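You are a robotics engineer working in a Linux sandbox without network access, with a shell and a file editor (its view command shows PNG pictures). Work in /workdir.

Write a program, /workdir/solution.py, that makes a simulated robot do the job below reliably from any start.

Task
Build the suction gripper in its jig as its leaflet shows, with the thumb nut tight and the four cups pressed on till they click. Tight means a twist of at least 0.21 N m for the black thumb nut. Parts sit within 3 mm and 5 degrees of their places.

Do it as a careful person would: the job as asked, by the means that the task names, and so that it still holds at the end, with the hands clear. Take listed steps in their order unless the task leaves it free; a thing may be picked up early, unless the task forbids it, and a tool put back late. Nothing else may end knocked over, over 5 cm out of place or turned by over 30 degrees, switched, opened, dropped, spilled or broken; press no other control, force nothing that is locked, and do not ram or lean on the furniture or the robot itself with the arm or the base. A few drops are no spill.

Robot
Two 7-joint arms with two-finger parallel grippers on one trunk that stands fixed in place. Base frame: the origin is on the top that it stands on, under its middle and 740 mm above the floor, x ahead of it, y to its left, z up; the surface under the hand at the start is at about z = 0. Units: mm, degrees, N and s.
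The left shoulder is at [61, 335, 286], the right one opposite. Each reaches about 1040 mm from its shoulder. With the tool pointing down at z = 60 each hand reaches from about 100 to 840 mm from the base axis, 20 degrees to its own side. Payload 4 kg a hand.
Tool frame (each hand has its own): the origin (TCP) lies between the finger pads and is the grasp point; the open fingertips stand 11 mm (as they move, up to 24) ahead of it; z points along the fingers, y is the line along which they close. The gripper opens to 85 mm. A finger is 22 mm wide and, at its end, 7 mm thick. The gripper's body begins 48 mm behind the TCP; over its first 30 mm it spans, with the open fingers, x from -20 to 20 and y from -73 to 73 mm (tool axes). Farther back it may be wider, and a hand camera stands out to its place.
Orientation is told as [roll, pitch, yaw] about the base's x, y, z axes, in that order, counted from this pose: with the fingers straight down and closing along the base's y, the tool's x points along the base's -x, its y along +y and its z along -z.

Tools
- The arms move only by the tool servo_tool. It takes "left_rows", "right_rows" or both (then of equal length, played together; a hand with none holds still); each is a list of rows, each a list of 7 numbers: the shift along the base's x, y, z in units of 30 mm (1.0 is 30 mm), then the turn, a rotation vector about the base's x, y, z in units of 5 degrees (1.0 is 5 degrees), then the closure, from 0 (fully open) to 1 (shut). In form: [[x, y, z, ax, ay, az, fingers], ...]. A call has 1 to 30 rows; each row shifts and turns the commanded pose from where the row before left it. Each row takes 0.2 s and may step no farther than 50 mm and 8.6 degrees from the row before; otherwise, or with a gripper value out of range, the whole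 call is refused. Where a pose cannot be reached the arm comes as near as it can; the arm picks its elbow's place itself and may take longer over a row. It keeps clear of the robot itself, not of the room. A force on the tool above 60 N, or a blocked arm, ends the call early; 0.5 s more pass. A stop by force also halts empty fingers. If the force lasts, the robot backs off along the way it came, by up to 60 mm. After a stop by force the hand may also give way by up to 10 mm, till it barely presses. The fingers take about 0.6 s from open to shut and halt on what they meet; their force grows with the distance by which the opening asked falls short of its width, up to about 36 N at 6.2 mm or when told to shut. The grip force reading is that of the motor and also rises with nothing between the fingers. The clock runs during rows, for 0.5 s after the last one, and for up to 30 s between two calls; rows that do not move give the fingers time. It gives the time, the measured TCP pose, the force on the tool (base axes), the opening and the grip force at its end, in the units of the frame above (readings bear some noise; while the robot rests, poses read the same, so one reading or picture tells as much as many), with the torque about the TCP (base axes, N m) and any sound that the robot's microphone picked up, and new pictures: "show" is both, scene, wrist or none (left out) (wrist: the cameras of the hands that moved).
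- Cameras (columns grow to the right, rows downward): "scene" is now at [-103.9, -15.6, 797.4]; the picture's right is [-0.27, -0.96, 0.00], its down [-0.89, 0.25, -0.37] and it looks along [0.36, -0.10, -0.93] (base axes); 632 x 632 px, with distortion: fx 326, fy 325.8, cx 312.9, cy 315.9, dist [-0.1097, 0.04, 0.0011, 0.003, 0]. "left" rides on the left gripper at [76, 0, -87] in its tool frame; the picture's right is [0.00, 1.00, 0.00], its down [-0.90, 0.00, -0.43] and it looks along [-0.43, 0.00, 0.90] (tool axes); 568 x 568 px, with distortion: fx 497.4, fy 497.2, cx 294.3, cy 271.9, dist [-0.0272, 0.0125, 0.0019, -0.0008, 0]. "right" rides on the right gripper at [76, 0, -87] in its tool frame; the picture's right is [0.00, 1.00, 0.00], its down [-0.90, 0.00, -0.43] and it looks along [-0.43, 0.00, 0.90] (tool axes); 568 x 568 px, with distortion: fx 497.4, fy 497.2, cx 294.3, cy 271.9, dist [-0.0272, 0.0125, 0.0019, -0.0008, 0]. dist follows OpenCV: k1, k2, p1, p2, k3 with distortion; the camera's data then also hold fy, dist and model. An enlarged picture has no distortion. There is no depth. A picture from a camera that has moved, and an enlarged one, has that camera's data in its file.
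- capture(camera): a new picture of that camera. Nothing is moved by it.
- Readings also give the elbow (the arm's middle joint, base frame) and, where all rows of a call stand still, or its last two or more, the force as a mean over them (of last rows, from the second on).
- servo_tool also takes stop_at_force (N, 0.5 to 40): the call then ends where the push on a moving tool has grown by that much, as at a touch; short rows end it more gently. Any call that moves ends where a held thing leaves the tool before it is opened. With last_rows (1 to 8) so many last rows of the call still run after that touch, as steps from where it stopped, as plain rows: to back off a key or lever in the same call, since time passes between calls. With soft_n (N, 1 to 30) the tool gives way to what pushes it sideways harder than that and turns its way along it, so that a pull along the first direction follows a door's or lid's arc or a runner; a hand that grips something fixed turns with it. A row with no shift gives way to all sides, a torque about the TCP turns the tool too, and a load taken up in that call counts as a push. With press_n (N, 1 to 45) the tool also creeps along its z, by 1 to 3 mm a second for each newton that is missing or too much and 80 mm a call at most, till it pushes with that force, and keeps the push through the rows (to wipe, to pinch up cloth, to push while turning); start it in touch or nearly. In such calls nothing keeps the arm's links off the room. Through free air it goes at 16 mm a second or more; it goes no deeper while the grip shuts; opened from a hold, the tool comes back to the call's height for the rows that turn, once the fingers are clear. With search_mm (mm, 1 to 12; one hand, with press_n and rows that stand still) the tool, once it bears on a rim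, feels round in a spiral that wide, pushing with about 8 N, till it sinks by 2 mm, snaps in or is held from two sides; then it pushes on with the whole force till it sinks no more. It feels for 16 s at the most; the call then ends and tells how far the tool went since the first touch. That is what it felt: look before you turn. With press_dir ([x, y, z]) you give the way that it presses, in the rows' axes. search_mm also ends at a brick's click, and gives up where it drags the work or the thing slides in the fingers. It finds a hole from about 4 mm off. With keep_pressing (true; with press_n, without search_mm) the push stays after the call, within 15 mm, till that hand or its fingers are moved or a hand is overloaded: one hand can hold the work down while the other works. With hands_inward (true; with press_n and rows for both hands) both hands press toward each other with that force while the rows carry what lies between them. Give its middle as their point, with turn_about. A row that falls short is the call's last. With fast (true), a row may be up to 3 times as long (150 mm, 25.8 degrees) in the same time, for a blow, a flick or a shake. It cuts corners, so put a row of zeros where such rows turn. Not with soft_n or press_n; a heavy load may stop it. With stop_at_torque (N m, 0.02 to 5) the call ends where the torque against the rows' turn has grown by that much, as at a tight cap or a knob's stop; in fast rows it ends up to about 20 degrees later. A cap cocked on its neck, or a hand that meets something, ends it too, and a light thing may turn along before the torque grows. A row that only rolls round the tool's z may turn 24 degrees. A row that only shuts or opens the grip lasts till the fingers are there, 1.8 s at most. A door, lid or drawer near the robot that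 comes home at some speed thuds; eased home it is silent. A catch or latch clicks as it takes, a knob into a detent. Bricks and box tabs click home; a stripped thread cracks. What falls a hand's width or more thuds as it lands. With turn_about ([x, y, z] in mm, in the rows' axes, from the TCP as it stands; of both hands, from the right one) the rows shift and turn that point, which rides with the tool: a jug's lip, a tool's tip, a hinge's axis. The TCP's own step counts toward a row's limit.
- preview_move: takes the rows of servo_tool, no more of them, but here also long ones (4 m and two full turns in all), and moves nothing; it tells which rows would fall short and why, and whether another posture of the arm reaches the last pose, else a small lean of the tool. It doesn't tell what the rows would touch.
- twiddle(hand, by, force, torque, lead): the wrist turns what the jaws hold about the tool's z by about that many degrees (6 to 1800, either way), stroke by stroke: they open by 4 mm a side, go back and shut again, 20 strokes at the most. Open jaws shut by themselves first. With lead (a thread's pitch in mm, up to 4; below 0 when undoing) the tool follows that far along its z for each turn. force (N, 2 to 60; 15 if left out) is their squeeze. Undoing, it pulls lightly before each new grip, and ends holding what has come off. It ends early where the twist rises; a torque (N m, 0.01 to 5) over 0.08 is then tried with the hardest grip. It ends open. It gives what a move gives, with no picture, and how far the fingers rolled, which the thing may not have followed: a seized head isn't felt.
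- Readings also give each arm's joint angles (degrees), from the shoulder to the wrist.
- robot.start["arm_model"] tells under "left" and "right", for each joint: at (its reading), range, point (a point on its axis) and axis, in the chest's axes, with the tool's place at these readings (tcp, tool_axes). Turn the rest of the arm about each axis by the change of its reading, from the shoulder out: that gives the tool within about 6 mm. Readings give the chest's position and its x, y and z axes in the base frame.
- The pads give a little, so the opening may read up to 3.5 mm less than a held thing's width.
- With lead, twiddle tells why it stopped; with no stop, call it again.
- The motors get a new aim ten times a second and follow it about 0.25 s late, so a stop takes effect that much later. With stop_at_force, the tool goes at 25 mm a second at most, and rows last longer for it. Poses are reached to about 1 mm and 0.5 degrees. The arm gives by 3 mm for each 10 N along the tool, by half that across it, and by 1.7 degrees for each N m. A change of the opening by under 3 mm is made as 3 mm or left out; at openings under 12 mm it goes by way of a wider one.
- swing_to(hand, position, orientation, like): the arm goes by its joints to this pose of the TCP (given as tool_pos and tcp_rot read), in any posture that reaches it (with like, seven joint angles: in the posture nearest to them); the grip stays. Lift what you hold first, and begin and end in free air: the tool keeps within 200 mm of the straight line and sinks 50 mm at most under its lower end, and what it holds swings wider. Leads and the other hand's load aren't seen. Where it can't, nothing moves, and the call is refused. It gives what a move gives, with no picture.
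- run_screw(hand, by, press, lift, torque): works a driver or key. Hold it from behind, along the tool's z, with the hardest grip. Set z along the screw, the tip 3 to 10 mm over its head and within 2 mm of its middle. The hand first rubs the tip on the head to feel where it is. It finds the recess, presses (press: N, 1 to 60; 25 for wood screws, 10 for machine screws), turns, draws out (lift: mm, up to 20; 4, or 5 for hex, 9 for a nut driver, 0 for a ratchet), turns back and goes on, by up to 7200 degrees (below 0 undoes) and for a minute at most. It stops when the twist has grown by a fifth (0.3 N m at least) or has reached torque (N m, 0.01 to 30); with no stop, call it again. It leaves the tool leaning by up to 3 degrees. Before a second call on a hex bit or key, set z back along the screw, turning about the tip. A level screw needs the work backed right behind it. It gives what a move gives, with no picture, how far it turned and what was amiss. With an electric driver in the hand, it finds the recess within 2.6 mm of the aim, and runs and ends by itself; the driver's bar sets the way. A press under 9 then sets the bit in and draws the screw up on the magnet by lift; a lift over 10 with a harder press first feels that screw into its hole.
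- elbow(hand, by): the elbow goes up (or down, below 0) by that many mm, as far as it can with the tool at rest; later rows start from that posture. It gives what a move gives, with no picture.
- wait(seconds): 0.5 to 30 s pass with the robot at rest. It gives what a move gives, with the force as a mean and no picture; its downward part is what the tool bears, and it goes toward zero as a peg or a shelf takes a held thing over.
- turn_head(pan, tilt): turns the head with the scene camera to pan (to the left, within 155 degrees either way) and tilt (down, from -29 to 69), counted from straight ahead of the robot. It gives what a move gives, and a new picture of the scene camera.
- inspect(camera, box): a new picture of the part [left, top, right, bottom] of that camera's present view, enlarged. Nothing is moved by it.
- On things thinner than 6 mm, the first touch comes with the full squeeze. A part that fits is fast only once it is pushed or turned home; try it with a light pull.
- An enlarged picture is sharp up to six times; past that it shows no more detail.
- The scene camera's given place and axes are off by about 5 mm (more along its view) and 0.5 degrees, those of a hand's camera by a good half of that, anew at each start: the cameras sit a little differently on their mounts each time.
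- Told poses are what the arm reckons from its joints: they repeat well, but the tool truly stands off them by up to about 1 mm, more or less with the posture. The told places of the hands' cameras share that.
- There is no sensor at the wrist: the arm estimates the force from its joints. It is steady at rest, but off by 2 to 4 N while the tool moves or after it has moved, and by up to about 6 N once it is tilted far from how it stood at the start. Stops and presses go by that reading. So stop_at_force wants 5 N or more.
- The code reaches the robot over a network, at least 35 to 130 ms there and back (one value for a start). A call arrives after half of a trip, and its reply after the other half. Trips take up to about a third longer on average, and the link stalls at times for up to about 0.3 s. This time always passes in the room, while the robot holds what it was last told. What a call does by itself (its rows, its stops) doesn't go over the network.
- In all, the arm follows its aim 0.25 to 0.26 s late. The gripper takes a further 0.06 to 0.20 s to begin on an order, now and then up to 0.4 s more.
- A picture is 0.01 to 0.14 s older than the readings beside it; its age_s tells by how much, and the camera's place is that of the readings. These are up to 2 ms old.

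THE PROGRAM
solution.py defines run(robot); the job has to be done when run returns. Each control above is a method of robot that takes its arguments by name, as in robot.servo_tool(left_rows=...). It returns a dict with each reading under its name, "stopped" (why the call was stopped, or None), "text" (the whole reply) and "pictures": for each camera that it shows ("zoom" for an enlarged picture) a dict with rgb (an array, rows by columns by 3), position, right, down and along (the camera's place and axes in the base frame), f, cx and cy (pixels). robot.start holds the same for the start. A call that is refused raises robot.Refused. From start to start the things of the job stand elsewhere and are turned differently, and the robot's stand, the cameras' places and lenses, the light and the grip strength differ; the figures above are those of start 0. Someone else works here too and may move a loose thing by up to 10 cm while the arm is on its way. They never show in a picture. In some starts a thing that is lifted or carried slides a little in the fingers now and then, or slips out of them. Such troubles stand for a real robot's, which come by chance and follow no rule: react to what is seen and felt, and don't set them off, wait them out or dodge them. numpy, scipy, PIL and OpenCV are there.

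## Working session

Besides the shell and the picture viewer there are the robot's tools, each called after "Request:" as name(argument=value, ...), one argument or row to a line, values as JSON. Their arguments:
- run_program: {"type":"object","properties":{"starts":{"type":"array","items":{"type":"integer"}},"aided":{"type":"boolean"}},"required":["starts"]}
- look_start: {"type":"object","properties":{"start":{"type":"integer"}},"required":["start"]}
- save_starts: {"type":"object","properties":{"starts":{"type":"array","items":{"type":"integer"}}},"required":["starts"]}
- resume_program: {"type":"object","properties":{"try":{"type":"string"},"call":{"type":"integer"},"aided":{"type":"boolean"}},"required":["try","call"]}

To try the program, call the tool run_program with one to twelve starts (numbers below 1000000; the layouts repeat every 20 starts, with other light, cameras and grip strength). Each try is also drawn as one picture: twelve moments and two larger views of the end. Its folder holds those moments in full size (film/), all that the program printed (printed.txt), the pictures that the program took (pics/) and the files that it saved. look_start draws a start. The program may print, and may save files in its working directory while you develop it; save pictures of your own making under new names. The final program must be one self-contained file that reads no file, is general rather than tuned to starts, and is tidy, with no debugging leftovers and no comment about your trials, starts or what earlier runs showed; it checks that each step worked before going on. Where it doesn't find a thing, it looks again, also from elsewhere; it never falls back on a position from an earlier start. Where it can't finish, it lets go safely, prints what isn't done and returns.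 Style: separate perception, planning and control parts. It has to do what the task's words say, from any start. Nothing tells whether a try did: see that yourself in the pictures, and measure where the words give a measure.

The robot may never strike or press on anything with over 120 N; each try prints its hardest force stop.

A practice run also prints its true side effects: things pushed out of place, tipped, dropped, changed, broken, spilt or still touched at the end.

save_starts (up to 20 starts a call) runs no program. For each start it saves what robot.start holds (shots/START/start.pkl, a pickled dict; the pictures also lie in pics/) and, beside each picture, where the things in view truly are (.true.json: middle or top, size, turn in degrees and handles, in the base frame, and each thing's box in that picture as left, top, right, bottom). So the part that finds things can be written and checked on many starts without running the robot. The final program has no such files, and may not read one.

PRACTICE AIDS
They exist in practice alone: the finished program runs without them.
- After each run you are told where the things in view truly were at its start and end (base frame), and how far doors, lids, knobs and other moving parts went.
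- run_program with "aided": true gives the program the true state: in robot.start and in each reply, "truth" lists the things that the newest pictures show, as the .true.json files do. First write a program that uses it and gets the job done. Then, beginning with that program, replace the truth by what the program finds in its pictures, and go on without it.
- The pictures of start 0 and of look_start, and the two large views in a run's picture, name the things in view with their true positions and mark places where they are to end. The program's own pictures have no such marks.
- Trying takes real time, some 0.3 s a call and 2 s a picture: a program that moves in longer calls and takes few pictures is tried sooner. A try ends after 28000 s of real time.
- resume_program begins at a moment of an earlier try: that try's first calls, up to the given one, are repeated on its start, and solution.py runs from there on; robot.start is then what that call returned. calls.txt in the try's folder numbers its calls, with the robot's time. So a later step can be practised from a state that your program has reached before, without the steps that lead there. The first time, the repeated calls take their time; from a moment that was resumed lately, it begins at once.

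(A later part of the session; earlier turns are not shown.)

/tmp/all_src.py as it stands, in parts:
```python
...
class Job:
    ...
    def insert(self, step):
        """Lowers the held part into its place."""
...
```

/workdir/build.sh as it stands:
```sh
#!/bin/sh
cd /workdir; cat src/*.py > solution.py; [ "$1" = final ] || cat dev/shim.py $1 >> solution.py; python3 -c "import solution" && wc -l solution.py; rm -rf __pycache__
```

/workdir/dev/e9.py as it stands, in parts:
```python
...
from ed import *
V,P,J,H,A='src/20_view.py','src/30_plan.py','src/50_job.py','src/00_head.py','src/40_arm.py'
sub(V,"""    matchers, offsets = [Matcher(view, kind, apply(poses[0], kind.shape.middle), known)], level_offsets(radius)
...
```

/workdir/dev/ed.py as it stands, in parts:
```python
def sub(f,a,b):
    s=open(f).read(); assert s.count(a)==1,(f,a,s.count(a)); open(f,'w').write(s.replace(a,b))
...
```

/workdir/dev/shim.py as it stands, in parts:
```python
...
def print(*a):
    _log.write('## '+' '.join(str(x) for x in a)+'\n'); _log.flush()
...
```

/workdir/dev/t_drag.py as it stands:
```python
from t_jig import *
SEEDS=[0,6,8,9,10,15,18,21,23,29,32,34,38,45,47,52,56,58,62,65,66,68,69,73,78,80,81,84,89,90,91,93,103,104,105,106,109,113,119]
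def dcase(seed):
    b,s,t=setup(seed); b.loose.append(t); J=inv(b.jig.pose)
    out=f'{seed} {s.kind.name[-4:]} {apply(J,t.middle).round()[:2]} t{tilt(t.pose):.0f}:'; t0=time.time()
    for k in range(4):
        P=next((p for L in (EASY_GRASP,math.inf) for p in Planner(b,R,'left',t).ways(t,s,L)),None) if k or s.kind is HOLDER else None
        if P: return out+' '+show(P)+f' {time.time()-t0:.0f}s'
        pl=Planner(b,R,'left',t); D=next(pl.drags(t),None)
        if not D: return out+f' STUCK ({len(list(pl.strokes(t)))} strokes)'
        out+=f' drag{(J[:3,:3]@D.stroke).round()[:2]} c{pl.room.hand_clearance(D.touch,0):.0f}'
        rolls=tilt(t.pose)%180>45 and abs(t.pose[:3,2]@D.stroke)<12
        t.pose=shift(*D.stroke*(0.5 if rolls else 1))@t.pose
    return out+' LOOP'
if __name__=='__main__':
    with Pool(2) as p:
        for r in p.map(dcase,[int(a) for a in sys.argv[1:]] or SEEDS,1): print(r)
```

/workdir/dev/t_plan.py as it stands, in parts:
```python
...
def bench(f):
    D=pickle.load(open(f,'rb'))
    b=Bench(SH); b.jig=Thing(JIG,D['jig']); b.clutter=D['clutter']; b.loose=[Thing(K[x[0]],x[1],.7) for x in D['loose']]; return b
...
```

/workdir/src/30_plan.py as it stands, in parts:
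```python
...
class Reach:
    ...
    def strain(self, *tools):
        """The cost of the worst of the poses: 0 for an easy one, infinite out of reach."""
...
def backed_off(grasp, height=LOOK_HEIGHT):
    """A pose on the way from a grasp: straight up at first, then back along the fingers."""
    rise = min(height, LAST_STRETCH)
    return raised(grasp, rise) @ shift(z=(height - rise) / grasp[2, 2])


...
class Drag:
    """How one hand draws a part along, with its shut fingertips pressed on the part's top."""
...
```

```bash
cd /workdir; sed -n 1,178p src/10_shapes.py
```

```text
def outline_of(x0, y0, x1, y1, z):
    corners = [(x0, y0, z), (x1, y0, z), (x1, y1, z), (x0, y1, z)]
    return [(corners[i - 1], corners[i]) for i in range(4)]


def posts_of(x0, y0, x1, y1, z0, z1):
    return [((x, y, z0), (x, y, z1)) for x in (x0, x1) for y in (y0, y1)]


def line_points(a, b, step):
    """Points along a line, each with its direction."""
    a, b = np.array(a, float), np.array(b, float)
    count = max(1, round(norm(b - a) / step))
    points = a + np.outer((np.arange(count) + 0.5) / count, b - a)
    return np.hstack([points, np.tile((b - a) / norm(b - a), (count, 1))])


def ring_points(x, y, z, radius, step):
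    """Points round a level circle, each with its direction."""
    count = max(12, round(2 * np.pi * radius / step))
    angle = (np.arange(count) + 0.5) * 2 * np.pi / count
    cos, sin, level = np.cos(angle), np.sin(angle), np.zeros(count)
    return np.column_stack([x + radius * cos, y + radius * sin, z + level, -sin, cos, level])


class Shape:
    """A solid of boxes and turned bodies less bores, with the edges that pictures show of it.

    A box is (low corner, high corner), a turned body (x, y, [(radius, z), ...]), a bore
    (x, y, radius, floor) and a ring (x, y, z, radius).
    """

    SIGHT_STEPS = np.concatenate([np.arange(0.4, 4.0, 0.6), np.arange(4.0, 60.0, 2.5)])

    def __init__(self, boxes=(), turned=(), bores=(), lines=(), rings=(), step=1.5):
        self.boxes = [np.sort(np.array(box, float), axis=0) for box in boxes]
        self.turned = [(x, y, np.array(profile, float)) for x, y, profile in turned]
        self.bores, self.step = bores, step
        self.walls = [(x, y, low, high) for x, y, profile in self.turned
                      for low, high in zip(profile, profile[1:]) if high[1] - low[1] > 2.5]
        self.creases = np.vstack([np.zeros((0, 6))] + [line_points(*l, step) for l in lines]
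                                 + [ring_points(*r, step) for r in rings])
        self.pieces = [grid(*box.T) for box in self.boxes]
        self.pieces += [np.vstack([ring_points(x, y, z, r, 3.0)[:, :3] for r, z in pair])
                        for x, y, profile in self.turned for pair in zip(profile, profile[1:])]
        corners = np.vstack(self.pieces)
        self.low, self.high = corners.min(0), corners.max(0)
        self.middle = (self.low + self.high) / 2

    def contains(self, points, margin=0.1):
        x, y, z = np.moveaxis(points, -1, 0)
        inside = np.zeros(x.shape, bool)
        for low, high in self.boxes:
            inside |= np.all((points > low + margin) & (points < high - margin), -1)
        for cx, cy, profile in self.turned:
            radius = np.interp(z, profile[:, 1], profile[:, 0]) - margin
            inside |= ((z > profile[0, 1] + margin) & (z < profile[-1, 1] - margin)
                       & (np.hypot(x - cx, y - cy) < radius))
        for cx, cy, radius, floor in self.bores:
            inside &= (np.hypot(x - cx, y - cy) > radius + margin) | (z < floor - margin)
        return inside

    def in_sight(self, points, eye, margin=0.1):
        """Which points the shape doesn't hide from an eye."""
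        sight = (eye - points) / norm(eye - points, axis=1, keepdims=True)
        rays = points[:, None] + sight[:, None] * self.SIGHT_STEPS[:, None]
        return ~self.contains(rays, margin).any(1)

    def edges(self, eye):
        """The edge points seen from an eye in the shape's frame, and their directions."""
        found = [self.creases]
        for x, y, (r0, z0), (r1, z1) in self.walls:
            radius_at_eye = r0 + (r1 - r0) * (eye[2] - z0) / (z1 - z0)
            cosine = radius_at_eye / max(math.hypot(eye[0] - x, eye[1] - y), 1e-6)
            if abs(cosine) < 0.98:
                for side in (-1, 1):
                    angle = math.atan2(eye[1] - y, eye[0] - x) + side * math.acos(cosine)
                    cos, sin = math.cos(angle), math.sin(angle)
                    found.append(line_points((x + r0 * cos, y + r0 * sin, z0),
                                             (x + r1 * cos, y + r1 * sin, z1), self.step))
        found = np.vstack(found)
        found = found[self.in_sight(found[:, :3], eye)]
        return found[:, :3], found[:, 3:]

    @cached_property
    def skin(self):
        """Points spread over the surface."""
        found = []
        for low, high in self.boxes:
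            axes = [np.linspace(a, b, int((b - a) / 5) + 2) for a, b in zip(low, high)]
            points = grid(*axes)
            found.append(points[np.any(np.isclose(points, low) | np.isclose(points, high), 1)])
        for x, y, profile in self.turned:
            for low, high in zip(profile, profile[1:]):
                for radius, z in np.linspace(low, high, int(norm(high - low) / 5) + 2):
                    found.append(ring_points(x, y, z, radius, 5.0)[:, :3])
        return np.vstack(found)


RING_PLACES = [(66.0, 0.0), (-66.0, 0.0), (0.0, 50.0), (0.0, -50.0)]
CORNERS = [(1, 1), (1, -1), (-1, 1), (-1, -1)]


def jig_shape():
    outer, inner, plate, frame, ring = (33.04, 26.06), (28.63, 21.58), 10.0, 16.3, 18.1
    boxes = [((-90, -72, 0), (90, 72, plate))]
    for side in (-1, 1):
        boxes.append(((-outer[0], side * inner[1], 0), (outer[0], side * outer[1], frame)))
        boxes.append(((side * inner[0], -outer[1], 0), (side * outer[0], outer[1], frame)))
    lines = outline_of(-89.64, -71.7, 89.64, 71.7, 8.6)
    for x, y in (outer, inner):
        lines += outline_of(-x, -y, x, y, plate) + outline_of(-x, -y, x, y, frame)
    circles = [(ring, 14.46), (plate, 14.46), (ring, 11.3), (16.5, 10.4), (plate, 10.4)]
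    rings = [(x, y, z, radius) for x, y in RING_PLACES for z, radius in circles]
    rings += [(77.93 * i, 59.97 * j, 12.0, 3.76) for i, j in CORNERS]
    bores = [(x, y, radius, floor) for x, y in RING_PLACES for radius, floor in ((10.4, plate), (11.3, 16.5))]
    turned = [(x, y, [(14.46, plate - 1), (14.46, ring)]) for x, y in RING_PLACES]
    return Shape(boxes, turned, bores, lines, rings, step=2.5)


def hub_shape():
    x, y, body, top = 27.75, 20.75, 22.0, 28.0
    blocks = [(12.1 * i, 12.2 * j, x * i, y * j) for i, j in CORNERS]
    boxes = [((-x, -y, 0), (x, y, body))] + [((a, b, 0), (c, d, top)) for a, b, c, d in blocks]
    lines = outline_of(-x, -y, x, y, 0) + posts_of(-x, -y, x, y, 0, top)
    lines += [line for block in blocks for line in outline_of(*block, top)]
    for side in (-1, 1):
        lines.append(((-12.1, side * y, body), (12.1, side * y, body)))
        lines.append(((side * x, -12.2, body), (side * x, 12.2, body)))
    stud = [(4.0, body), (4.0, 59.8), (3.0, 61.0)]
    return Shape(boxes, [(0, 0, stud)], lines=lines, rings=[(0, 0, 61.0, 3.0)])


def arm_shape(half_length, hole_place, notch_up):
    x, y, top, notch = half_length - 0.13, 10.86, 14.0, 11.55
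    web = (0.0, 6.85) if notch_up else (7.15, top)
    whole, cut, floor = (0.0, top, web[1]) if notch_up else (top, 0.0, web[0])
    boxes = [((side * notch, -y, 0), (side * x, y, top)) for side in (-1, 1)]
    boxes.append(((-x, -y, web[0]), (x, y, web[1])))
    lines = (outline_of(notch, -y, x, y, cut) + outline_of(-x, -y, -notch, y, cut)
             + outline_of(-x, -y, x, y, whole) + outline_of(-notch, -y, notch, y, floor)
             + posts_of(-x, -y, x, y, 0, top) + posts_of(-notch, -y, notch, y, floor, cut))
    rings = [(side * hole_place, 0, z, 7.0) for side in (-1, 1) for z in (0, top)]
    rings += [(0, 0, z, 5.0) for z in web]
    bores = [(-hole_place, 0, 7.0, -1), (hole_place, 0, 7.0, -1), (0, 0, 5.0, -1)]
    return Shape(boxes, (), bores, lines, rings, step=2.0)


def round_shape(profile, circles, bores=()):
    return Shape(turned=[(0, 0, profile)], bores=[(0, 0, *bore) for bore in bores],
                 rings=[(0, 0, z, radius) for radius, z in circles], step=1.0)


def holder_shape():
    profile = [(9.93, 0), (9.93, 21.3), (6.04, 21.31), (6.04, 43), (4.02, 46)]
    return round_shape(profile, [profile[0], profile[1], profile[3], profile[4], (1.93, 46)])


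def disc_shape():
    profile = [(17, 0), (17, 8.55), (16.55, 9)]
    return round_shape(profile, [(17, 0.3), (16.8, 8.8), (4.9, 8.7), (4.9, 0.3)], [(4.9, -1)])


def nut_shape():
    profile = [(10, 0), (10, 4), (13.35, 4.01), (13.35, 13.7), (13.1, 14)]
    circles = [profile[0], (13.2, 4.01), profile[4], (4.3, 14), (4.3, 0)]
    return round_shape(profile, circles, [(4.3, -1)])


def cup_shape():
    profile = [(10.55, 0), (10.55, 10), (15.03, 14.4), (11.1, 17.5), (15.45, 21.4),
               (11.1, 23.9), (15.9, 30)]
    hollow = [(5.0, 24.4), (9.0, 25.8), (12.0, 27.4), (14.3, 29.2)]
    return round_shape(profile, profile[::2] + [(1.92, 24.5)], hollow)
```

```bash
cd /workdir; cat src/50_job.py
```

```text
# =============================================================================
# The job
# =============================================================================

HEAD_POSES = ((0, 62), (12, 66), (-12, 58))     # pan and tilt; the next is tried while the jig isn't found
SURVEY_STRIPS = ((-500, 150), (-130, 520))
CALIBRATION_POSES = ((125, 190.0), (45, 115.0), (-35, 190.0), (-115, 115.0))   # roll and height
SAFE_HEIGHT = 120.0     # of the TCP, with the fingers clear of all parts
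SEAT_TOLERANCE = 1.8
NUT_PITCH = 1.25
NUT_TORQUES = (0.34,) * 7 + (0.29,) * 3 + (0.26,) * 2   # N m; the lower ones are for fingers that slip
CUP_PUSHES = (25.0, 32.0, 40.0)
MOVES_PER_STEP = 14
SWEEP_STAGGERS = (0.0, 65.0)    # of the searches of the whole bench that may fail
MISHAPS = (Trouble, ValueError, cv2.error)      # the last two where nothing can be fitted to a picture


class Job:
    def __init__(self, robot):
        self.link = Link(robot)
        self.arms = {hand: Arm(self.link, hand) for hand in ("left", "right")}
        self.bench = Bench([arm.reach.shoulder for arm in self.arms.values()])
        self.arm = self.arms["left"]
        self.plan = None            # of the part that is in the working hand
        self.head_poses = cycle(HEAD_POSES)
        self.head_pose, self.head_offset = None, None
        self.vain_sweeps = 0

    def planner(self, but=None):
        return Planner(self.bench, {hand: arm.reach for hand, arm in self.arms.items()}, self.arm.hand, but)

    # ---- moving about ----

    def travel(self, goal, opening=None, least_gap=0.0):
        """Takes the working hand to a pose above the parts."""
        arm, load = self.arm, self.plan and self.plan.load
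        route, gap = self.bench.route(arm.reach, arm.aim, arm.posture, goal, opening or arm.width, load)
        if gap <= least_gap:
            raise Trouble(f"the {arm.hand} arm has no clear way")
        if opening:
            arm.set_opening(opening)
        arm.travel(route)

    def centre(self):
        """Takes the working hand upright over the jig, by the roomiest way that there is."""
        arm = self.arm
        if not arm.parked and self.bench.jig is not None:
            self.travel(self.bench.over_jig(arm.reach, arm.posture[6]), least_gap=-math.inf)

    def withdraw(self):
        self.centre()
        self.arm.park()

    def engage(self, hand):
        """Makes this arm the working one."""
        arm = self.arms[hand]
        if arm is not self.arm:
            self.withdraw()
            self.arm = arm
        if arm.parked:
            arm.glide_to(self.bench.over_jig(arm.reach, 125))

    # ---- knowing where things are ----

    def calibrate(self):
        """Finds how the working hand's camera sits, and with it the jig's true place."""
        arm, bench, views = self.arm, self.bench, []
        arm.correction = np.eye(4)
        for roll, height in CALIBRATION_POSES:
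            arm.glide_to(bench.over_jig(arm.reach, roll, height))
            views.append(arm.look().without(bench.seated))
        rough = found_near(views[2], JIG, [bench.jig.pose @ turn(z=yaw) for yaw in (-2, 0, 2)], 25)
        arm.correction, jig = camera_correction(views, rough)
        if jig.score < 0.4:
            raise Trouble(f"the {arm.hand} hand's camera doesn't make out the jig")
        bench.jig = jig

    def head_views(self):
        """Enlarged pictures of the bench from the head, with the arms out of the way."""
        self.withdraw()
        for arm in self.arms.values():
            arm.park()
        pan, nod = self.head_pose
        whole = View.of(self.link.call("turn_head", pan=pan, tilt=nod)["pictures"]["scene"])
        views = []
        for strip in SURVEY_STRIPS:
            pixels = whole.project(grid((20, 600), strip, [0]))
            middle, half = (pixels.min(0) + pixels.max(0)) / 2, np.ptp(pixels, axis=0).max() / 2
            middle = np.clip(middle, half, len(whole.rgb) - half)
            views.append(View.of(self.link.picture("scene", (*(middle - half), *(middle + half)))))
        return views

    def find_jig(self, head_views):
        """Finds the jig, and sets the three cameras right by it."""
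        jigs = things_in(head_views, {JIG: 1})
        if not jigs:
            raise Trouble("the jig isn't to be seen")
        self.bench.jig = jigs[0]
        for hand in self.arms:
            self.engage(hand)
            self.calibrate()
        self.head_offset = shift(*(self.bench.jig.pose - jigs[0].pose)[:3, 3])

    def survey(self):
        """Finds the loose parts and whatever else is on the bench; what has changed is examined closely."""
        is_first = self.head_offset is None
        if is_first:
            self.head_pose = next(self.head_poses)
        bench, views = self.bench, self.head_views()
        robot = [piece for arm in self.arms.values() for piece in arm.bulk()] + MAST_FOOT + [MAST]
        if is_first:
            self.find_jig(views)
        bench.unseen = unseen_in([view.bare(self.head_offset).hiding(robot, np.eye(4)) for view in views])
        views = [view.bare(self.head_offset).without([bench.jig] + bench.seated) for view in views]
        seen = things_in(views, bench.wanted())
        if is_first:
            bench.loose = seen
        for thing in list(bench.loose):
            if not any(is_same(thing, other) for other in seen):
                bench.lose(thing)
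        rest = [view.without(bench.loose, 4).hiding(robot, np.eye(4)) for view in views]
        bench.clutter = np.vstack([clutter_in(view) for view in rest])
        for kind in filter(bench.lacks, bench.wanted()):
            news = [thing.middle for thing in seen
                    if thing.kind is kind and not any(is_same(other, thing) for other in bench.loose)]
            spots = [spot for view in rest for spot in colour_spots(view, kind) if on_bench(spot)]
            self.search(kind, bench.leads(kind, news, spots))
        bench.clutter = np.vstack([clutter_in(view.without(bench.loose, 4)) for view in rest])

    def search(self, kind, places):
        """Examines one place after another till no part of the kind is missing."""
        for place in places:
            try:
                if self.bench.lacks(kind):
                    self.bench.add(self.examine(kind, place))
            except Trouble as trouble:
                print(f"looking for the {kind.name}: {trouble}")
                self.recover()

    def examine(self, kind, place):
        """Looks for a part round a place, from several sides; gives it, however it lies, or None."""
        bench, room = self.bench, self.bench.room()
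        tools = {hand: viewpoints(place, arm.reach, room) for hand, arm in self.arms.items()}
        hand = min(tools, key=lambda hand: (-len(tools[hand]), hand != self.arm.hand))
        if len(tools[hand]) < 2:
            return None
        self.engage(hand)
        views = (self.look_from(tool) for tool in tools[hand])
        first = next(views)
        guesses = guesses_round(first, kind, place, bench.known) + bench.lost_at(kind, place)
        return located([first, *views], guesses, bench.known) if guesses else None

    def look_from(self, tool):
        self.travel(tool, Arm.FULL_OPENING)
        return self.arm.look()

    def see_again(self, thing, play):
        """Updates a loose thing's pose from the hand's camera."""
        others = [other for other in self.bench.known if other is not thing]
        seen = found_again(self.arm.look(), thing, others, play)
        if seen is None:
            self.bench.lose(thing)
            raise Trouble(f"the {thing.kind.name} isn't where it was")
        thing.pose, thing.score = seen.pose, seen.score

    def measure_load(self):
        """Finds how the part sits in the hand; gives the jig as the same picture shows it."""
        arm, bench, plan, view = self.arm, self.bench, self.plan, self.arm.look()
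        load = fitted_in_hand(view.bare(), arm.pose, plan.load, arm.width)
        if load.score < LEAST_IN_HAND:
            raise Trouble(f"the {load.kind.name} isn't in the hand as it should be")
        plan.load = load
        covered = view.without(bench.seated + [load.moved(arm.pose)], 6)
        return refined([covered], bench.jig, (0.8, 0.8, 0.2, 0.0, 0.0, 0.2), 2.0)

    def check_assembly(self):
        """Looks at the parts in the jig, if in doubt from more sides; those not seated count as lost."""
        bench, doubtful = self.bench, self.bench.unsecured
        if doubtful:
            self.engage(self.arm.hand)
            doubtful = bench.out_of_place(doubtful, [self.arm.look()])
        if doubtful:
            views = [self.look_from(bench.over_jig(self.arm.reach, roll, 150.0)) for roll in (-100, 0, 100)]
            doubtful = bench.out_of_place(doubtful, views)
        for step in doubtful:
            bench.done.remove(step)
            bench.lose(bench.at_seat(step))
        return not doubtful

    # ---- taking and setting down ----

    def choose_plan(self, step):
        """The first way that there is to move a part; neighbours are cleared away before a hard grasp."""
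        for group in self.bench.to_move(step.kind):
            plans = (plan for limit, thing in product((EASY_GRASP, math.inf), group)
                     for plan in self.planner(thing).ways(thing, step, limit))
            drags = (drag for thing in group for drag in self.planner(thing).drags(thing))
            plan = next(chain(plans, drags), None)
            if plan is not None:
                return plan
        raise Trouble(f"no {step.kind.name} is in sight and in reach")

    def draw_out(self, drag):
        """Draws a wedged part towards the open; where it ends up is then to be found anew."""
        self.engage(drag.hand)
        arm, thing, before = self.arm, drag.thing, drag.thing.middle
        self.bench.failed.append((thing.kind, drag.hand, drag.touch))
        self.travel(backed_off(drag.touch), 50.0)
        self.see_again(thing, 6)
        arm.open_to(0.0)
        arm.go_straight(raised(shift(*(thing.middle - before)) @ drag.touch, 12.0), 15.0)
        self.bench.lose(thing)
        if arm.feel_down(24.0, 2.0):
            arm.drag(drag.stroke)
        self.rise_from(thing)
        raise Trouble(f"the fingers can't get round the {thing.kind.name}, so it was drawn aside")

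    def take(self, plan):
        self.engage(plan.hand)
        arm, thing, width = self.arm, plan.thing, plan.grip.width
        self.travel(backed_off(plan.grasp), plan.opening)
        self.see_again(thing, 16)
        if self.bench.room(thing).grasp_clearance(plan) <= 0:
            raise Trouble(f"there is no room for the fingers round the {thing.kind.name}")
        arm.follow([backed_off(plan.grasp, height) for height in np.linspace(LOOK_HEIGHT, LAST_STRETCH, 5)])
        self.see_again(thing, 6)
        grasp = plan.grasp
        arm.go_straight(raised(grasp, LAST_STRETCH - 2))
        self.bench.lose(thing)
        if arm.feel_down(LAST_STRETCH - 2, 4.0) and (arm.pose - grasp)[2, 3] > 2:
            raise Trouble(f"the fingers met something on the way down to the {thing.kind.name}")
        arm.shut()
        if not width - (14 if thing.kind is CUP else 4.5) < arm.width < width + 2.5:
            raise Trouble(f"the fingers didn't get the {thing.kind.name}")
        load = thing.moved(inv(arm.pose))
        plan.load = load.moved(shift(y=-(load.pose @ plan.grip.frame)[1, 3]))
        self.bench.lost.remove(thing)
        self.plan = plan
        rise = max((carrying(arm.aim, plan.load) - arm.aim)[2, 3], LAST_STRETCH)
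        arm.follow([backed_off(arm.aim, rise * k / 6) for k in range(1, 7)])
        self.measure_load()

    def tool_for(self, goal):
        """The tool's pose with the held part in a pose; a part that slid may leave the hand no room."""
        load = self.plan.load
        tool = goal @ inv(load.pose)
        if self.bench.room().route_clearance([carrying(tool, load), tool], self.arm.width) <= 0:
            raise Trouble(f"the hand has no room to put the {load.kind.name} down as it holds it")
        return tool

    def carry_over(self, goal):
        """Takes the held part to above a pose; gives the tool's pose with the part in that pose."""
        arm, load = self.arm, self.plan.load
        if load.moved(arm.pose).bottom < CARRY_HEIGHT - 5:
            arm.go_straight(carrying(arm.aim, load), 15)
        self.travel(carrying(goal @ inv(load.pose), load))
        self.measure_load()
        return self.tool_for(goal)

    def let_go(self):
        """Opens the hand; gives the part as it then lies."""
        arm, load = self.arm, self.plan.load
        arm.ease_off()
        thing = load.moved(arm.pose)
        arm.open_to(max(arm.width, self.plan.grip.width) + RELEASE_BY)
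        self.plan = None
        return thing

    def rise_from(self, thing):
        self.arm.rise_to(max(self.arm.pose[2, 3] + 70, thing.top + 50, SAFE_HEIGHT))

    def set_down(self, goal):
        """Lays the held part on the bench."""
        tool = self.carry_over(goal)
        tool = raised(tool, max(-tip_height(tool, self.arm.width), 0.0))
        self.arm.follow([carrying(tool, self.plan.load)])
        self.arm.go_straight(raised(tool, 15), 15)
        self.arm.feel_down(22, 2.0)
        thing = self.let_go()
        self.bench.loose.append(Thing(thing.kind, goal, 1.0))
        self.rise_from(thing)

    # ---- putting a part in ----

    def line_up(self, step, in_jig):
        """Holds the part right above its place; gives the tool's pose with the part seated."""
        arm = self.arm
        for _ in range(3):
            tool = self.tool_for(self.measure_load().pose @ in_jig)
            hover = raised(tool, step.entry + HOVER_GAP)
            miss = inv(arm.pose) @ hover
            arm.go_straight(hover)
            if norm(miss[:3, 3]) < 2.0 and norm(rotation_vector(miss)) < 2.0:
                break
        return tool

    def insert(self, step):
        """Lowers the held part into its place."""
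        arm, goal = self.arm, self.seat_for(step)
        tool, in_jig = self.carry_over(goal), inv(self.bench.jig.pose) @ goal
        arm.follow([carrying(tool, self.plan.load)]
                   + straight(carrying(tool, self.plan.load), raised(tool, step.entry + HOVER_GAP), 15))
        for _ in range(3):
            tool = self.line_up(step, in_jig)
            arm.feel_down(step.entry + HOVER_GAP + 3.0, 2.0)
            if (arm.pose - tool)[2, 3] > step.rest + SEAT_TOLERANCE:
                arm.feel_round()
            if (arm.pose - tool)[2, 3] < step.rest + SEAT_TOLERANCE:
                return
            arm.rise_to(tool[2, 3] + step.entry + HOVER_GAP)
        raise Trouble(f"the {step.kind.name} doesn't go into its place")

    def seat_for(self, step):
        goal = next(self.planner().seats(self.plan, step), None)
        if goal is None:
            raise Trouble(f"the {step.kind.name} can't be put in as it is held")
        return goal

    def press_home(self):
        """Presses the held cup down till it clicks."""
        for force in CUP_PUSHES:
            self.arm.feel_down(force / 2 + 8, 1.5, force)
            self.arm.ease_off()
            if self.link.heard_click:
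                return
        raise Trouble("the suction cup doesn't click")

    def tighten(self, step):
        """Takes the nut anew with the tool upright, and turns it down till a further try doesn't turn it."""
        arm, seat = self.arm, self.bench.at_seat(step).pose
        nut = Thing(NUT, flat(*seat[:2, 3], heading(arm.aim), seat[2, 3] + step.rest))
        arm.follow(straight(arm.aim, nut.pose @ inv(held(nut, GRIPS[NUT][0], 0.0).pose), 5.0))
        for torque in NUT_TORQUES:
            rolled, tight = arm.twiddle(1800, NUT_PITCH, torque)
            if tight and rolled < 20:
                return
        raise Trouble("the thumb nut doesn't come tight")

    def assemble(self, step):
        """Puts the held part in."""
        self.link.heard_click = False
        self.insert(step)
        if step.kind is CUP:
            self.press_home()
        self.finish(step, self.let_go())

    def finish(self, step, thing):
        """With the open hand over a part in its place: tightens it if it is the nut, and checks it."""
        if step.kind is NUT:
            self.bench.lose(thing)
            self.tighten(step)
            self.bench.lost.remove(thing)
        self.bench.done.append(step)
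        self.link.heard_click = False
        self.rise_from(thing)
        if not self.check_assembly():
            raise Trouble("a part in the jig isn't seated")

    def take_up_again(self, step, thing):
        """Finishes a step whose part already holds on to the others, and so must not be lifted."""
        self.engage(self.arm.hand)
        self.travel(self.bench.over_jig(self.arm.reach, 0.0, SAFE_HEIGHT), GRIPS[NUT][0].width + RELEASE_BY)
        self.bench.loose.remove(thing)
        self.finish(step, thing)

    # ---- the whole ----

    def advance(self, step):
        """Moves one part: into its place if that can be done, else out of the way or more upright."""
        bench = self.bench
        if not bench.to_move(step.kind):
            self.search(step.kind, bench.sweep(step.kind, SWEEP_STAGGERS[self.vain_sweeps]))
            self.vain_sweeps += not bench.has_loose(step.kind)
        fitted = bench.on_its_pin(step)
        if fitted is not None and (step.kind is NUT or step.kind is CUP and self.link.heard_click):
            self.take_up_again(step, fitted)
        elif isinstance(plan := self.choose_plan(step), Drag):
            self.draw_out(plan)
        else:
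            self.carry_out(plan)

    def carry_out(self, plan):
        attempt = plan.thing.kind, plan.hand, plan.grasp
        try:
            self.take(plan)
            if plan.step is None:
                self.set_down(plan.goal)
            else:
                self.assemble(plan.step)
        except Trouble:
            self.bench.failed.append(attempt)
            raise

    def put_away(self):
        """Lays the held part on a free spot, as upright as the grip allows."""
        plan, planner = self.plan, self.planner()
        self.arm.rise_to(carrying(self.arm.pose, plan.load)[2, 3])
        choices = sorted(rests(plan.load.kind, plan.grip), key=turns_to_upright)
        goal = next(chain.from_iterable(planner.places(replace(plan, rest=rest)) for rest in choices), None)
        if goal is None:
            raise Trouble(f"there is no room to set the {plan.load.kind.name} down")
        try:
            self.set_down(goal)
        except Trouble as trouble:
            if self.plan is None or not self.arm.holds:
                raise
            print(f"{trouble}; lowering it where it is")
            self.arm.feel_down(self.arm.pose[2, 3], 4.0)
            self.bench.lose(self.let_go())

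    def recover(self):
        """Gets the working hand empty and over the jig."""
        arm = self.arm
        if self.plan is not None:
            arm.shut()
            if arm.holds:
                self.put_away()
            else:
                self.bench.lose(self.plan.load.moved(arm.pose))
                self.plan = None
        elif arm.holds:
            arm.open_to(arm.width + OPEN_BY[0])
        arm.rise_to(SAFE_HEIGHT)
        self.centre()

    def build(self):
        """Works through the steps, taking stock anew after each trouble."""
        moves, is_sure = Counter(), False
        while self.bench.to_do:
            step = self.bench.to_do[0]
            moves[step] += 1
            if moves[step] > MOVES_PER_STEP or self.vain_sweeps == len(SWEEP_STAGGERS):
                return
            try:
                if not is_sure:
                    self.recover()
                    self.check_assembly()
                    self.survey()
                    is_sure = True
                self.advance(self.bench.to_do[0])
            except MISHAPS as trouble:
                print(f"{step.kind.name}: {trouble}")
                is_sure = False

    def run(self):
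        self.build()
        if self.bench.to_do:
            print("not done:", ", ".join(step.kind.name for step in self.bench.to_do))
        for _ in range(3):
            try:
                self.recover()
                return self.withdraw()
            except MISHAPS as trouble:
                print(f"withdrawing: {trouble}")


def run(robot):
    Job(robot).run()
```

```bash
cd /workdir; sed -n '500,512p' runs/052_start0/calls.txt | cut -c1-200; cat > solution.py <<'EOF'
import numpy as np
def show(robot, r, tag):
    print(tag, r['left_tool_pos'], r['left_contact_force'], r['stopped'])
def truth(robot):
    r = robot.capture(camera='left')
    for t in r.get('truth', []):
        if 'nut' in str(t.get('name', t)): print('TRUE', t)
def run(robot):
    show(robot, dict(robot.start, stopped=None), 'start')
    truth(robot)
    r = robot.servo_tool(left_rows=[[0,0,-2/30,0,0,0,1]]*12, stop_at_force=7.0); show(robot, r, 'touch')
    rows = [[0]*6+[1]]*3 + [[17/30/12, -17/30/12, 0, 0,0,0,1]]*12
    r = robot.servo_tool(left_rows=rows, press_n=10.0, stop_at_force=15.0); show(robot, r, 'drag'); print(r['text'][:400])
    r = robot.servo_tool(left_rows=[[0,0,0.5,0,0,0,1]]*6); show(robot, r, 'up')
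    r = robot.servo_tool(left_rows=[[0,0,0,0,0,0,0.3]]*4); show(robot, r, 'up')
    truth(robot)
EOF
```

```text
500 1014.5 s swing_to
501 1019.0 s servo_tool
502 1023.4 s servo_tool
503 1023.4 s inspect
504 1025.2 s servo_tool
505 1027.3 s servo_tool
506 1030.1 s servo_tool
507 1031.0 s servo_tool
508 1033.5 s servo_tool
509 1035.4 s servo_tool
510 1036.6 s servo_tool
511 1038.1 s servo_tool
512 1038.2 s inspect
```

Request:
resume_program(
  try="052_start0",
  call=505,
  aided=true,
)

```text
start 0: the program ran to its end; ended at 1036 s after 6 calls; force stops 0; side effects: none; picture: runs/053_start0/film.png
truly, at the start (base frame, mm): gripper hub middle [468.0, -164.0, 31.0], turned -107.0 degrees; brass cup holder middle [256.0, 26.0, 23.0], turned -175.0 degrees; brass cup holder middle [354.0, -268.0, 23.0], turned -106.0 degrees; brass cup holder middle [489.0, -51.0, 23.0], turned -120.0 degrees; brass cup holder middle [288.0, -235.0, 23.0], turned 142.0 degrees; long blue arm middle [395.0, 146.0, 7.0], turned -51.0 degrees; short black arm middle [452.0, 29.0, 7.0], turned 169.0 degrees; clamp disc middle [248.0, 118.0, 5.0], turned -147.0 degrees; black thumb nut middle [236.0, -346.0, 7.0], turned 35.0 degrees; red suction cup middle [209.0, -77.0, 15.0], turned -112.0 degrees; red suction cup middle [436.0, -251.0, 15.0], turned 61.0 degrees; red suction cup middle [372.0, -410.0, 15.0], turned 11.0 degrees; red suction cup middle [184.0, -181.0, 15.0], turned 141.0 degrees; gripper leaflet middle [634.0, -100.0, 133.0], turned -90.0 degrees; black top cover middle [405.0, -470.0, 9.0], turned -180.0 degrees; green light insert middle [305.0, -490.0, 16.0], turned -180.0 degrees
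truly, at the end (base frame, mm): gripper hub middle [320.0, -100.0, 41.0], turned -90.0 degrees; brass cup holder middle [320.0, -34.0, 33.0], turned 168.0 degrees; brass cup holder middle [270.0, -100.0, 33.0], turned -76.0 degrees; brass cup holder middle [370.0, -100.0, 33.0], turned 126.0 degrees; brass cup holder middle [320.0, -166.0, 33.0], turned 157.0 degrees; long blue arm middle [320.0, -100.0, 39.0], turned -90.0 degrees; short black arm middle [320.0, -100.0, 39.0], turned -180.0 degrees; clamp disc middle [320.0, -100.0, 51.0], turned 12.0 degrees; black thumb nut middle [356.0, -137.0, 18.0], turned 138.0 degrees; red suction cup middle [209.0, -77.0, 15.0], turned -112.0 degrees; red suction cup middle [436.0, -251.0, 15.0], turned 61.0 degrees; red suction cup middle [372.0, -410.0, 15.0], turned 11.0 degrees; red suction cup middle [184.0, -181.0, 15.0], turned 141.0 degrees; gripper leaflet middle [634.0, -100.0, 133.0], turned -90.0 degrees; orange lens middle [395.0, -570.0, 26.0], turned -180.0 degrees; black top cover middle [405.0, -470.0, 9.0], turned -180.0 degrees
start [353.3, -141.1, 63.5] [-0.4, -0.1, 0.4] None
TRUE {'name': 'black thumb nut', 'centre': [356.0, -137.0, 18.0], 'size': [28.0, 28.0, 14.0], 'yaw': 139.0, 'tilt': 9, 'foot_top_z': [8.0, 28.0]}
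touch [353.0, -142.4, 50.5] [-1.2, -0.3, 0.4] stopped in row 10 (left hand): the force on the tool changed by as much as was asked; the commanded pose now lies on the row's line, as far along as the tool got
drag [356.6, -147.4, 49.8] [-1.4, -1.0, 2.5] stopped in row 8 (left hand): the force on the tool changed by as much as was asked; the commanded pose now lies on the row's line, as far along as the tool got
time_s: 1032.2
left_tool_pos: [356.6, -147.4, 49.8]
left_tcp_rot: [0.1, 0.0, 119.9]
left_contact_force: [-1.4, -1.0, 2.5]
left_torque: [-0.08, -0.08, -0.18]
left_grip_width: 0.0
left_grip_force: 28.5
left_joint angles: [53.1, 50.0, -8.9, 79.8, 8.7, 50.9, -4.3]
left_elbow: [257.0, 76.1, 557.0]
right_tool_pos: [329.9, -579.9, 371.1]
right_tcp_rot: [0.0, 0.2, -90.0]
right_contact_force: [1.8, 2.2, 0.
up [356.7, -146.8, 139.1] [-1.9, 0.0, -0.3] None
up [356.4, -147.1, 139.0] [-2.0, 0.0, -0.1] None
TRUE {'name': 'black thumb nut', 'centre': [356.0, -137.0, 18.0], 'size': [28.0, 28.0, 14.0], 'yaw': 138.0, 'tilt': 10, 'foot_top_z': [8.0, 28.0]}
```

```bash
cd /workdir; cat > solution.py <<'EOF'
import numpy as np
def show(robot, r, tag):
    print(tag, r['left_tool_pos'], r['left_contact_force'], (r['stopped'] or '')[:20])
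def truth(robot):
    r = robot.capture(camera='left')
    for t in r.get('truth', []):
        if 'nut' in str(t.get('name', t)): print('TRUE', t)
def run(robot):
    r = robot.servo_tool(left_rows=[[0,0,-2/30,0,0,0,1]]*12, stop_at_force=7.0); show(robot, r, 'touch')
    for k in range(6):
        rows = [[0]*6+[1]]*2 + [[17/30/12, -17/30/12, 0, 0,0,0,1]]*2
        r = robot.servo_tool(left_rows=rows, press_n=10.0, keep_pressing=True); show(robot, r, 'drag')
    r = robot.servo_tool(left_rows=[[0,0,0.5,0,0,0,1]]*6); show(robot, r, 'up')
    r = robot.servo_tool(left_rows=[[0,0,0,0,0,0,0.3]]*4); show(robot, r, 'up')
    truth(robot)
EOF
```

```text
(no output)
```

Request:
resume_program(
  try="052_start0",
  call=505,
  aided=true,
)

```text
start 0: the program ran to its end; ended at 1042 s after 10 calls; force stops 0; side effects: none; picture: runs/054_start0/film.png
truly, at the start (base frame, mm): gripper hub middle [468.0, -164.0, 31.0], turned -107.0 degrees; brass cup holder middle [256.0, 26.0, 23.0], turned -175.0 degrees; brass cup holder middle [354.0, -268.0, 23.0], turned -106.0 degrees; brass cup holder middle [489.0, -51.0, 23.0], turned -120.0 degrees; brass cup holder middle [288.0, -235.0, 23.0], turned 142.0 degrees; long blue arm middle [395.0, 146.0, 7.0], turned -51.0 degrees; short black arm middle [452.0, 29.0, 7.0], turned 169.0 degrees; clamp disc middle [248.0, 118.0, 5.0], turned -147.0 degrees; black thumb nut middle [236.0, -346.0, 7.0], turned 35.0 degrees; red suction cup middle [209.0, -77.0, 15.0], turned -112.0 degrees; red suction cup middle [436.0, -251.0, 15.0], turned 61.0 degrees; red suction cup middle [372.0, -410.0, 15.0], turned 11.0 degrees; red suction cup middle [184.0, -181.0, 15.0], turned 141.0 degrees;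 gripper leaflet middle [634.0, -100.0, 133.0], turned -90.0 degrees; black top cover middle [405.0, -470.0, 9.0], turned -180.0 degrees; green light insert middle [305.0, -490.0, 16.0], turned -180.0 degrees
truly, at the end (base frame, mm): gripper hub middle [320.0, -100.0, 41.0], turned -90.0 degrees; brass cup holder middle [320.0, -34.0, 33.0], turned 168.0 degrees; brass cup holder middle [270.0, -100.0, 33.0], turned -76.0 degrees; brass cup holder middle [370.0, -100.0, 33.0], turned 126.0 degrees; brass cup holder middle [320.0, -166.0, 33.0], turned 157.0 degrees; long blue arm middle [320.0, -100.0, 39.0], turned -90.0 degrees; short black arm middle [320.0, -100.0, 39.0], turned -180.0 degrees; clamp disc middle [320.0, -100.0, 51.0], turned 12.0 degrees; black thumb nut middle [357.0, -136.0, 18.0], turned 141.0 degrees; red suction cup middle [209.0, -77.0, 15.0], turned -112.0 degrees; red suction cup middle [436.0, -251.0, 15.0], turned 61.0 degrees; red suction cup middle [372.0, -410.0, 15.0], turned 11.0 degrees; red suction cup middle [184.0, -181.0, 15.0], turned 141.0 degrees; gripper leaflet middle [634.0, -100.0, 133.0], turned -90.0 degrees; black top cover middle [405.0, -470.0, 9.0], turned -180.0 degrees; orange lens middle [395.0, -570.0, 26.0], turned -180.0 degrees
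touch [353.1, -141.9, 50.8] [-1.3, 0.7, 0.8] stopped in row 10 (l
drag [354.6, -144.5, 49.9] [-4.5, 2.5, 11.0] 
drag [357.3, -147.1, 49.2] [-4.1, 1.8, 8.9] 
drag [360.4, -151.6, 49.4] [-5.5, 0.1, 9.6] 
drag [363.6, -155.0, 47.9] [-2.6, -0.9, 7.2] 
drag [367.2, -158.2, 46.3] [-1.6, -1.5, 8.7] 
drag [370.8, -161.6, 44.3] [0.3, -2.6, 7.1] 
up [370.0, -158.4, 128.7] [-0.9, -0.4, -0.2] 
up [370.0, -158.5, 128.8] [-0.9, -0.4, -0.2] 
TRUE {'name': 'black thumb nut', 'centre': [357.0, -136.0, 18.0], 'size': [28.0, 28.0, 14.0], 'yaw': 141.0, 'tilt': 10, 'foot_top_z': [8.0, 28.0]}
```

```bash
cd /workdir; ./build.sh final; awk 'length>110{print FILENAME": "FNR": "length}' src/*.py; python3 -m pyflakes solution.py 2>&1 | head; python3 - <<'EOF'
import re,ast,collections
s=open('solution.py').read()
t=ast.parse(s)
names=collections.Counter(re.findall(r'[A-Za-z_]\w*',s))
for n in ast.walk(t):
    if isinstance(n,(ast.FunctionDef,ast.ClassDef)) and names[n.name]<2: print('unused',n.name)
    if isinstance(n,ast.Name) and isinstance(n.ctx,ast.Store) and names[n.id]<2: print('unused var',n.id)
    if isinstance(n,ast.alias) and names[n.asname or n.name]<2: print('unused import',n.name)
EOF
diff /tmp/solution_final_c.py solution.py; grep -n "open(\|pickle\|truth\|imwrite\|\.save" solution.py
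```

```text
2295 solution.py
src/30_plan.py: 680: 111
python3.13: No module named pyflakes
941,942c941,942
< def all_round(width, height, heights):
<     return [grip_at(flat(0, 0, yaw, height), width, (0, 0), np.subtract(heights, height))
---
> def all_round(width, height, heights, cost=0.0):
>     return [grip_at(flat(0, 0, yaw, height), width, (0, 0), np.subtract(heights, height), cost)
972c972,973
<     HOLDER: all_round(20.0, 19.0, (1, 21)) + all_round(20.0, 13.0, (1, 21))[::12] + on_its_side(HOLDER, 11.0),
---
>     HOLDER: (all_round(20.0, 19.0, (1, 21)) + all_round(20.0, 13.0, (1, 21))[::12] + on_its_side(HOLDER, 11.0)
>              + all_round(12.0, 36.0, (23, 43), 20.0)[::3]),
1016a1018
> DRAG_STROKE = 24.0      # a part that rolls under the fingertips mustn't roll past their end
1470a1473,1481
> @dataclass
> class Drag:
>     """How one hand draws a part along, with its shut fingertips pressed on the part's top."""
>     hand: str
>     thing: Thing
>     touch: np.ndarray       # the tool's pose
>     stroke: np.ndarray
> 
> 
1563a1575,1607
>     def strokes(self, thing):
>         """The shifts by which a part can slide clear of what it lies against, each with the gap it leaves."""
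>         beside = Room([self.room.points[self.room.points[:, 2] > thing.bottom + 3]])
>         near = beside.points[beside.tree.query_ball_point(thing.middle, 120.0)]
> 
>         def overlap(stroke):
>             return thing.kind.shape.contains(apply(inv(thing.pose), near - stroke), 1.0).sum()
> 
>         for bearing in range(0, 360, 15):
>             stroke = apply(turn(z=bearing), (DRAG_STROKE, 0.0, 0.0))
>             gap = beside.load_clearance(thing.moved(shift(*stroke)))
>             is_free = max(overlap(share * stroke) for share in (0.25, 0.5, 0.75, 1.0)) <= overlap(0 * stroke)
>             if is_free and gap > beside.load_clearance(thing) + 2:
>                 yield stroke, gap
> 
>     def drags(self, thing):
>         """The ways to draw a part that the fingers can't get round into the open, easiest first."""
>         tops, options = thing.skin[thing.skin[:, 2] > thing.top - 1], []
>         for (stroke, gap), yaw, ahead in product(self.strokes(thing), range(0, 360, 30), range(-5, 21, 5)):
>             tips = tops.mean(0) + ahead * stroke / DRAG_STROKE
>             touch = raised(tool_pose(tips, yaw), finger_reach(0.0))
>             if np.all(np.abs(apply(inv(touch), tops)[:, :2]) < (9.0, 6.0), 1).any():
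>                 cost = abs(ahead + 3) / 2 + abs(stroke @ touch[:3, 1]) / 5 - gap
>                 for hand, reach in self.reaches.items():
>                     effort = reach.strain(touch, backed_off(touch)) + self.bench.doubt(thing.kind, hand, touch)
>                     options.append((cost + effort, Drag(hand, thing, touch, stroke)))
> 
>         def tightness(drag):
>             poses = [raised(drag.touch, height) for height in np.linspace(-2.0, LOOK_HEIGHT, 4)]
>             return crowding(self.room.route_clearance(poses + [shift(*drag.stroke) @ poses[0]], 0.0)) / 2
> 
>         return cheapest_first(options, tightness)
> 
1616a1661
>     DRAG_PRESS = 2.5    # mm of the arm's give, which is about 8 N
1751a1797,1802
>     def drag(self, stroke):
>         """Presses lightly on what the fingertips touch, and draws it along till something stops it."""
>         start = raised(self.aim, -self.DRAG_PRESS)
>         self.play([start], still=1)
>         self.play(straight(start, shift(*stroke) @ start, 3.0), still=1, stop_at_force=15.0)
> 
1980,1984c2031,2037
<         for group, limit in product(self.bench.to_move(step.kind), (EASY_GRASP, math.inf)):
<             for thing in group:
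<                 plan = next(self.planner(thing).ways(thing, step, limit), None)
<                 if plan is not None:
<                     return plan
---
>         for group in self.bench.to_move(step.kind):
>             plans = (plan for limit, thing in product((EASY_GRASP, math.inf), group)
>                      for plan in self.planner(thing).ways(thing, step, limit))
>             drags = (drag for thing in group for drag in self.planner(thing).drags(thing))
>             plan = next(chain(plans, drags), None)
>             if plan is not None:
>                 return plan
1986a2040,2054
>     def draw_out(self, drag):
>         """Draws a wedged part towards the open; where it ends up is then to be found anew."""
>         self.engage(drag.hand)
>         arm, thing, before = self.arm, drag.thing, drag.thing.middle
>         self.bench.failed.append((thing.kind, drag.hand, drag.touch))
>         self.travel(backed_off(drag.touch), 50.0)
>         self.see_again(thing, 6)
>         arm.open_to(0.0)
>         arm.go_straight(raised(shift(*(thing.middle - before)) @ drag.touch, 12.0), 15.0)
>         self.bench.lose(thing)
>         if arm.feel_down(24.0, 2.0):
>             arm.drag(drag.stroke)
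>         self.rise_from(thing)
>         raise Trouble(f"the fingers can't get round the {thing.kind.name}, so it was drawn aside")
> 
2145a2214,2215
>         elif isinstance(plan := self.choose_plan(step), Drag):
>             self.draw_out(plan)
2147c2217
<             self.carry_out(self.choose_plan(step))
---
>             self.carry_out(plan)
```

```bash
cd /workdir; python3 - <<'EOF'
import sys; sys.path.insert(0,'dev')
from ed import sub
sub('src/30_plan.py','''                    effort = reach.strain(touch, backed_off(touch)) + self.bench.doubt(thing.kind, hand, touch)
                    options.append((cost + effort, Drag(hand, thing, touch, stroke)))
''','''                    strain = reach.strain(touch, backed_off(touch))
                    doubt = self.bench.doubt(thing.kind, hand, touch)
                    options.append((cost + strain + doubt, Drag(hand, thing, touch, stroke)))
''')
sub('src/40_arm.py',"# mm of the arm's give, which is about 8 N","# mm of the arm's give, for a light push")
EOF
./build.sh final; awk 'length>110{print FILENAME": "FNR": "length}' solution.py; python3 -c "import ast;ast.parse(open('solution.py').read())"; cp solution.py /tmp/solution_final_d.py; rm -rf /tmp/src_final_d; cp -r src /tmp/src_final_d; md5sum solution.py; timeout 500 python3 dev/t_drag.py 2>&1 | tail -5
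```

```text
2296 solution.py
61927f9e7552e5799884ba47ea4e2dc2  solution.py
105  cup [-30.  48.] t180: drag[-21.  12.] c12  cup l w32 o18 c12 p0>0 t180 8s
106  cup [ 45. -35.] t180: drag[  6. -23.] c13  cup l w32 o18 c12 p0>0 t180 12s
109 lder [-37. -30.] t90: drag[-12. -21.] c11 lder l w20 o9 c4 p0>0 t90 12s
113 disc [-50. -31.] t180: drag[ -6. -23.] c9 disc l w34 o18 c4 p0>0 seat 4s
119  nut [ 30. -35.] t90: drag[ 21. -12.] c11  nut l w14 o9 c25 p0>0 t90 4s
```

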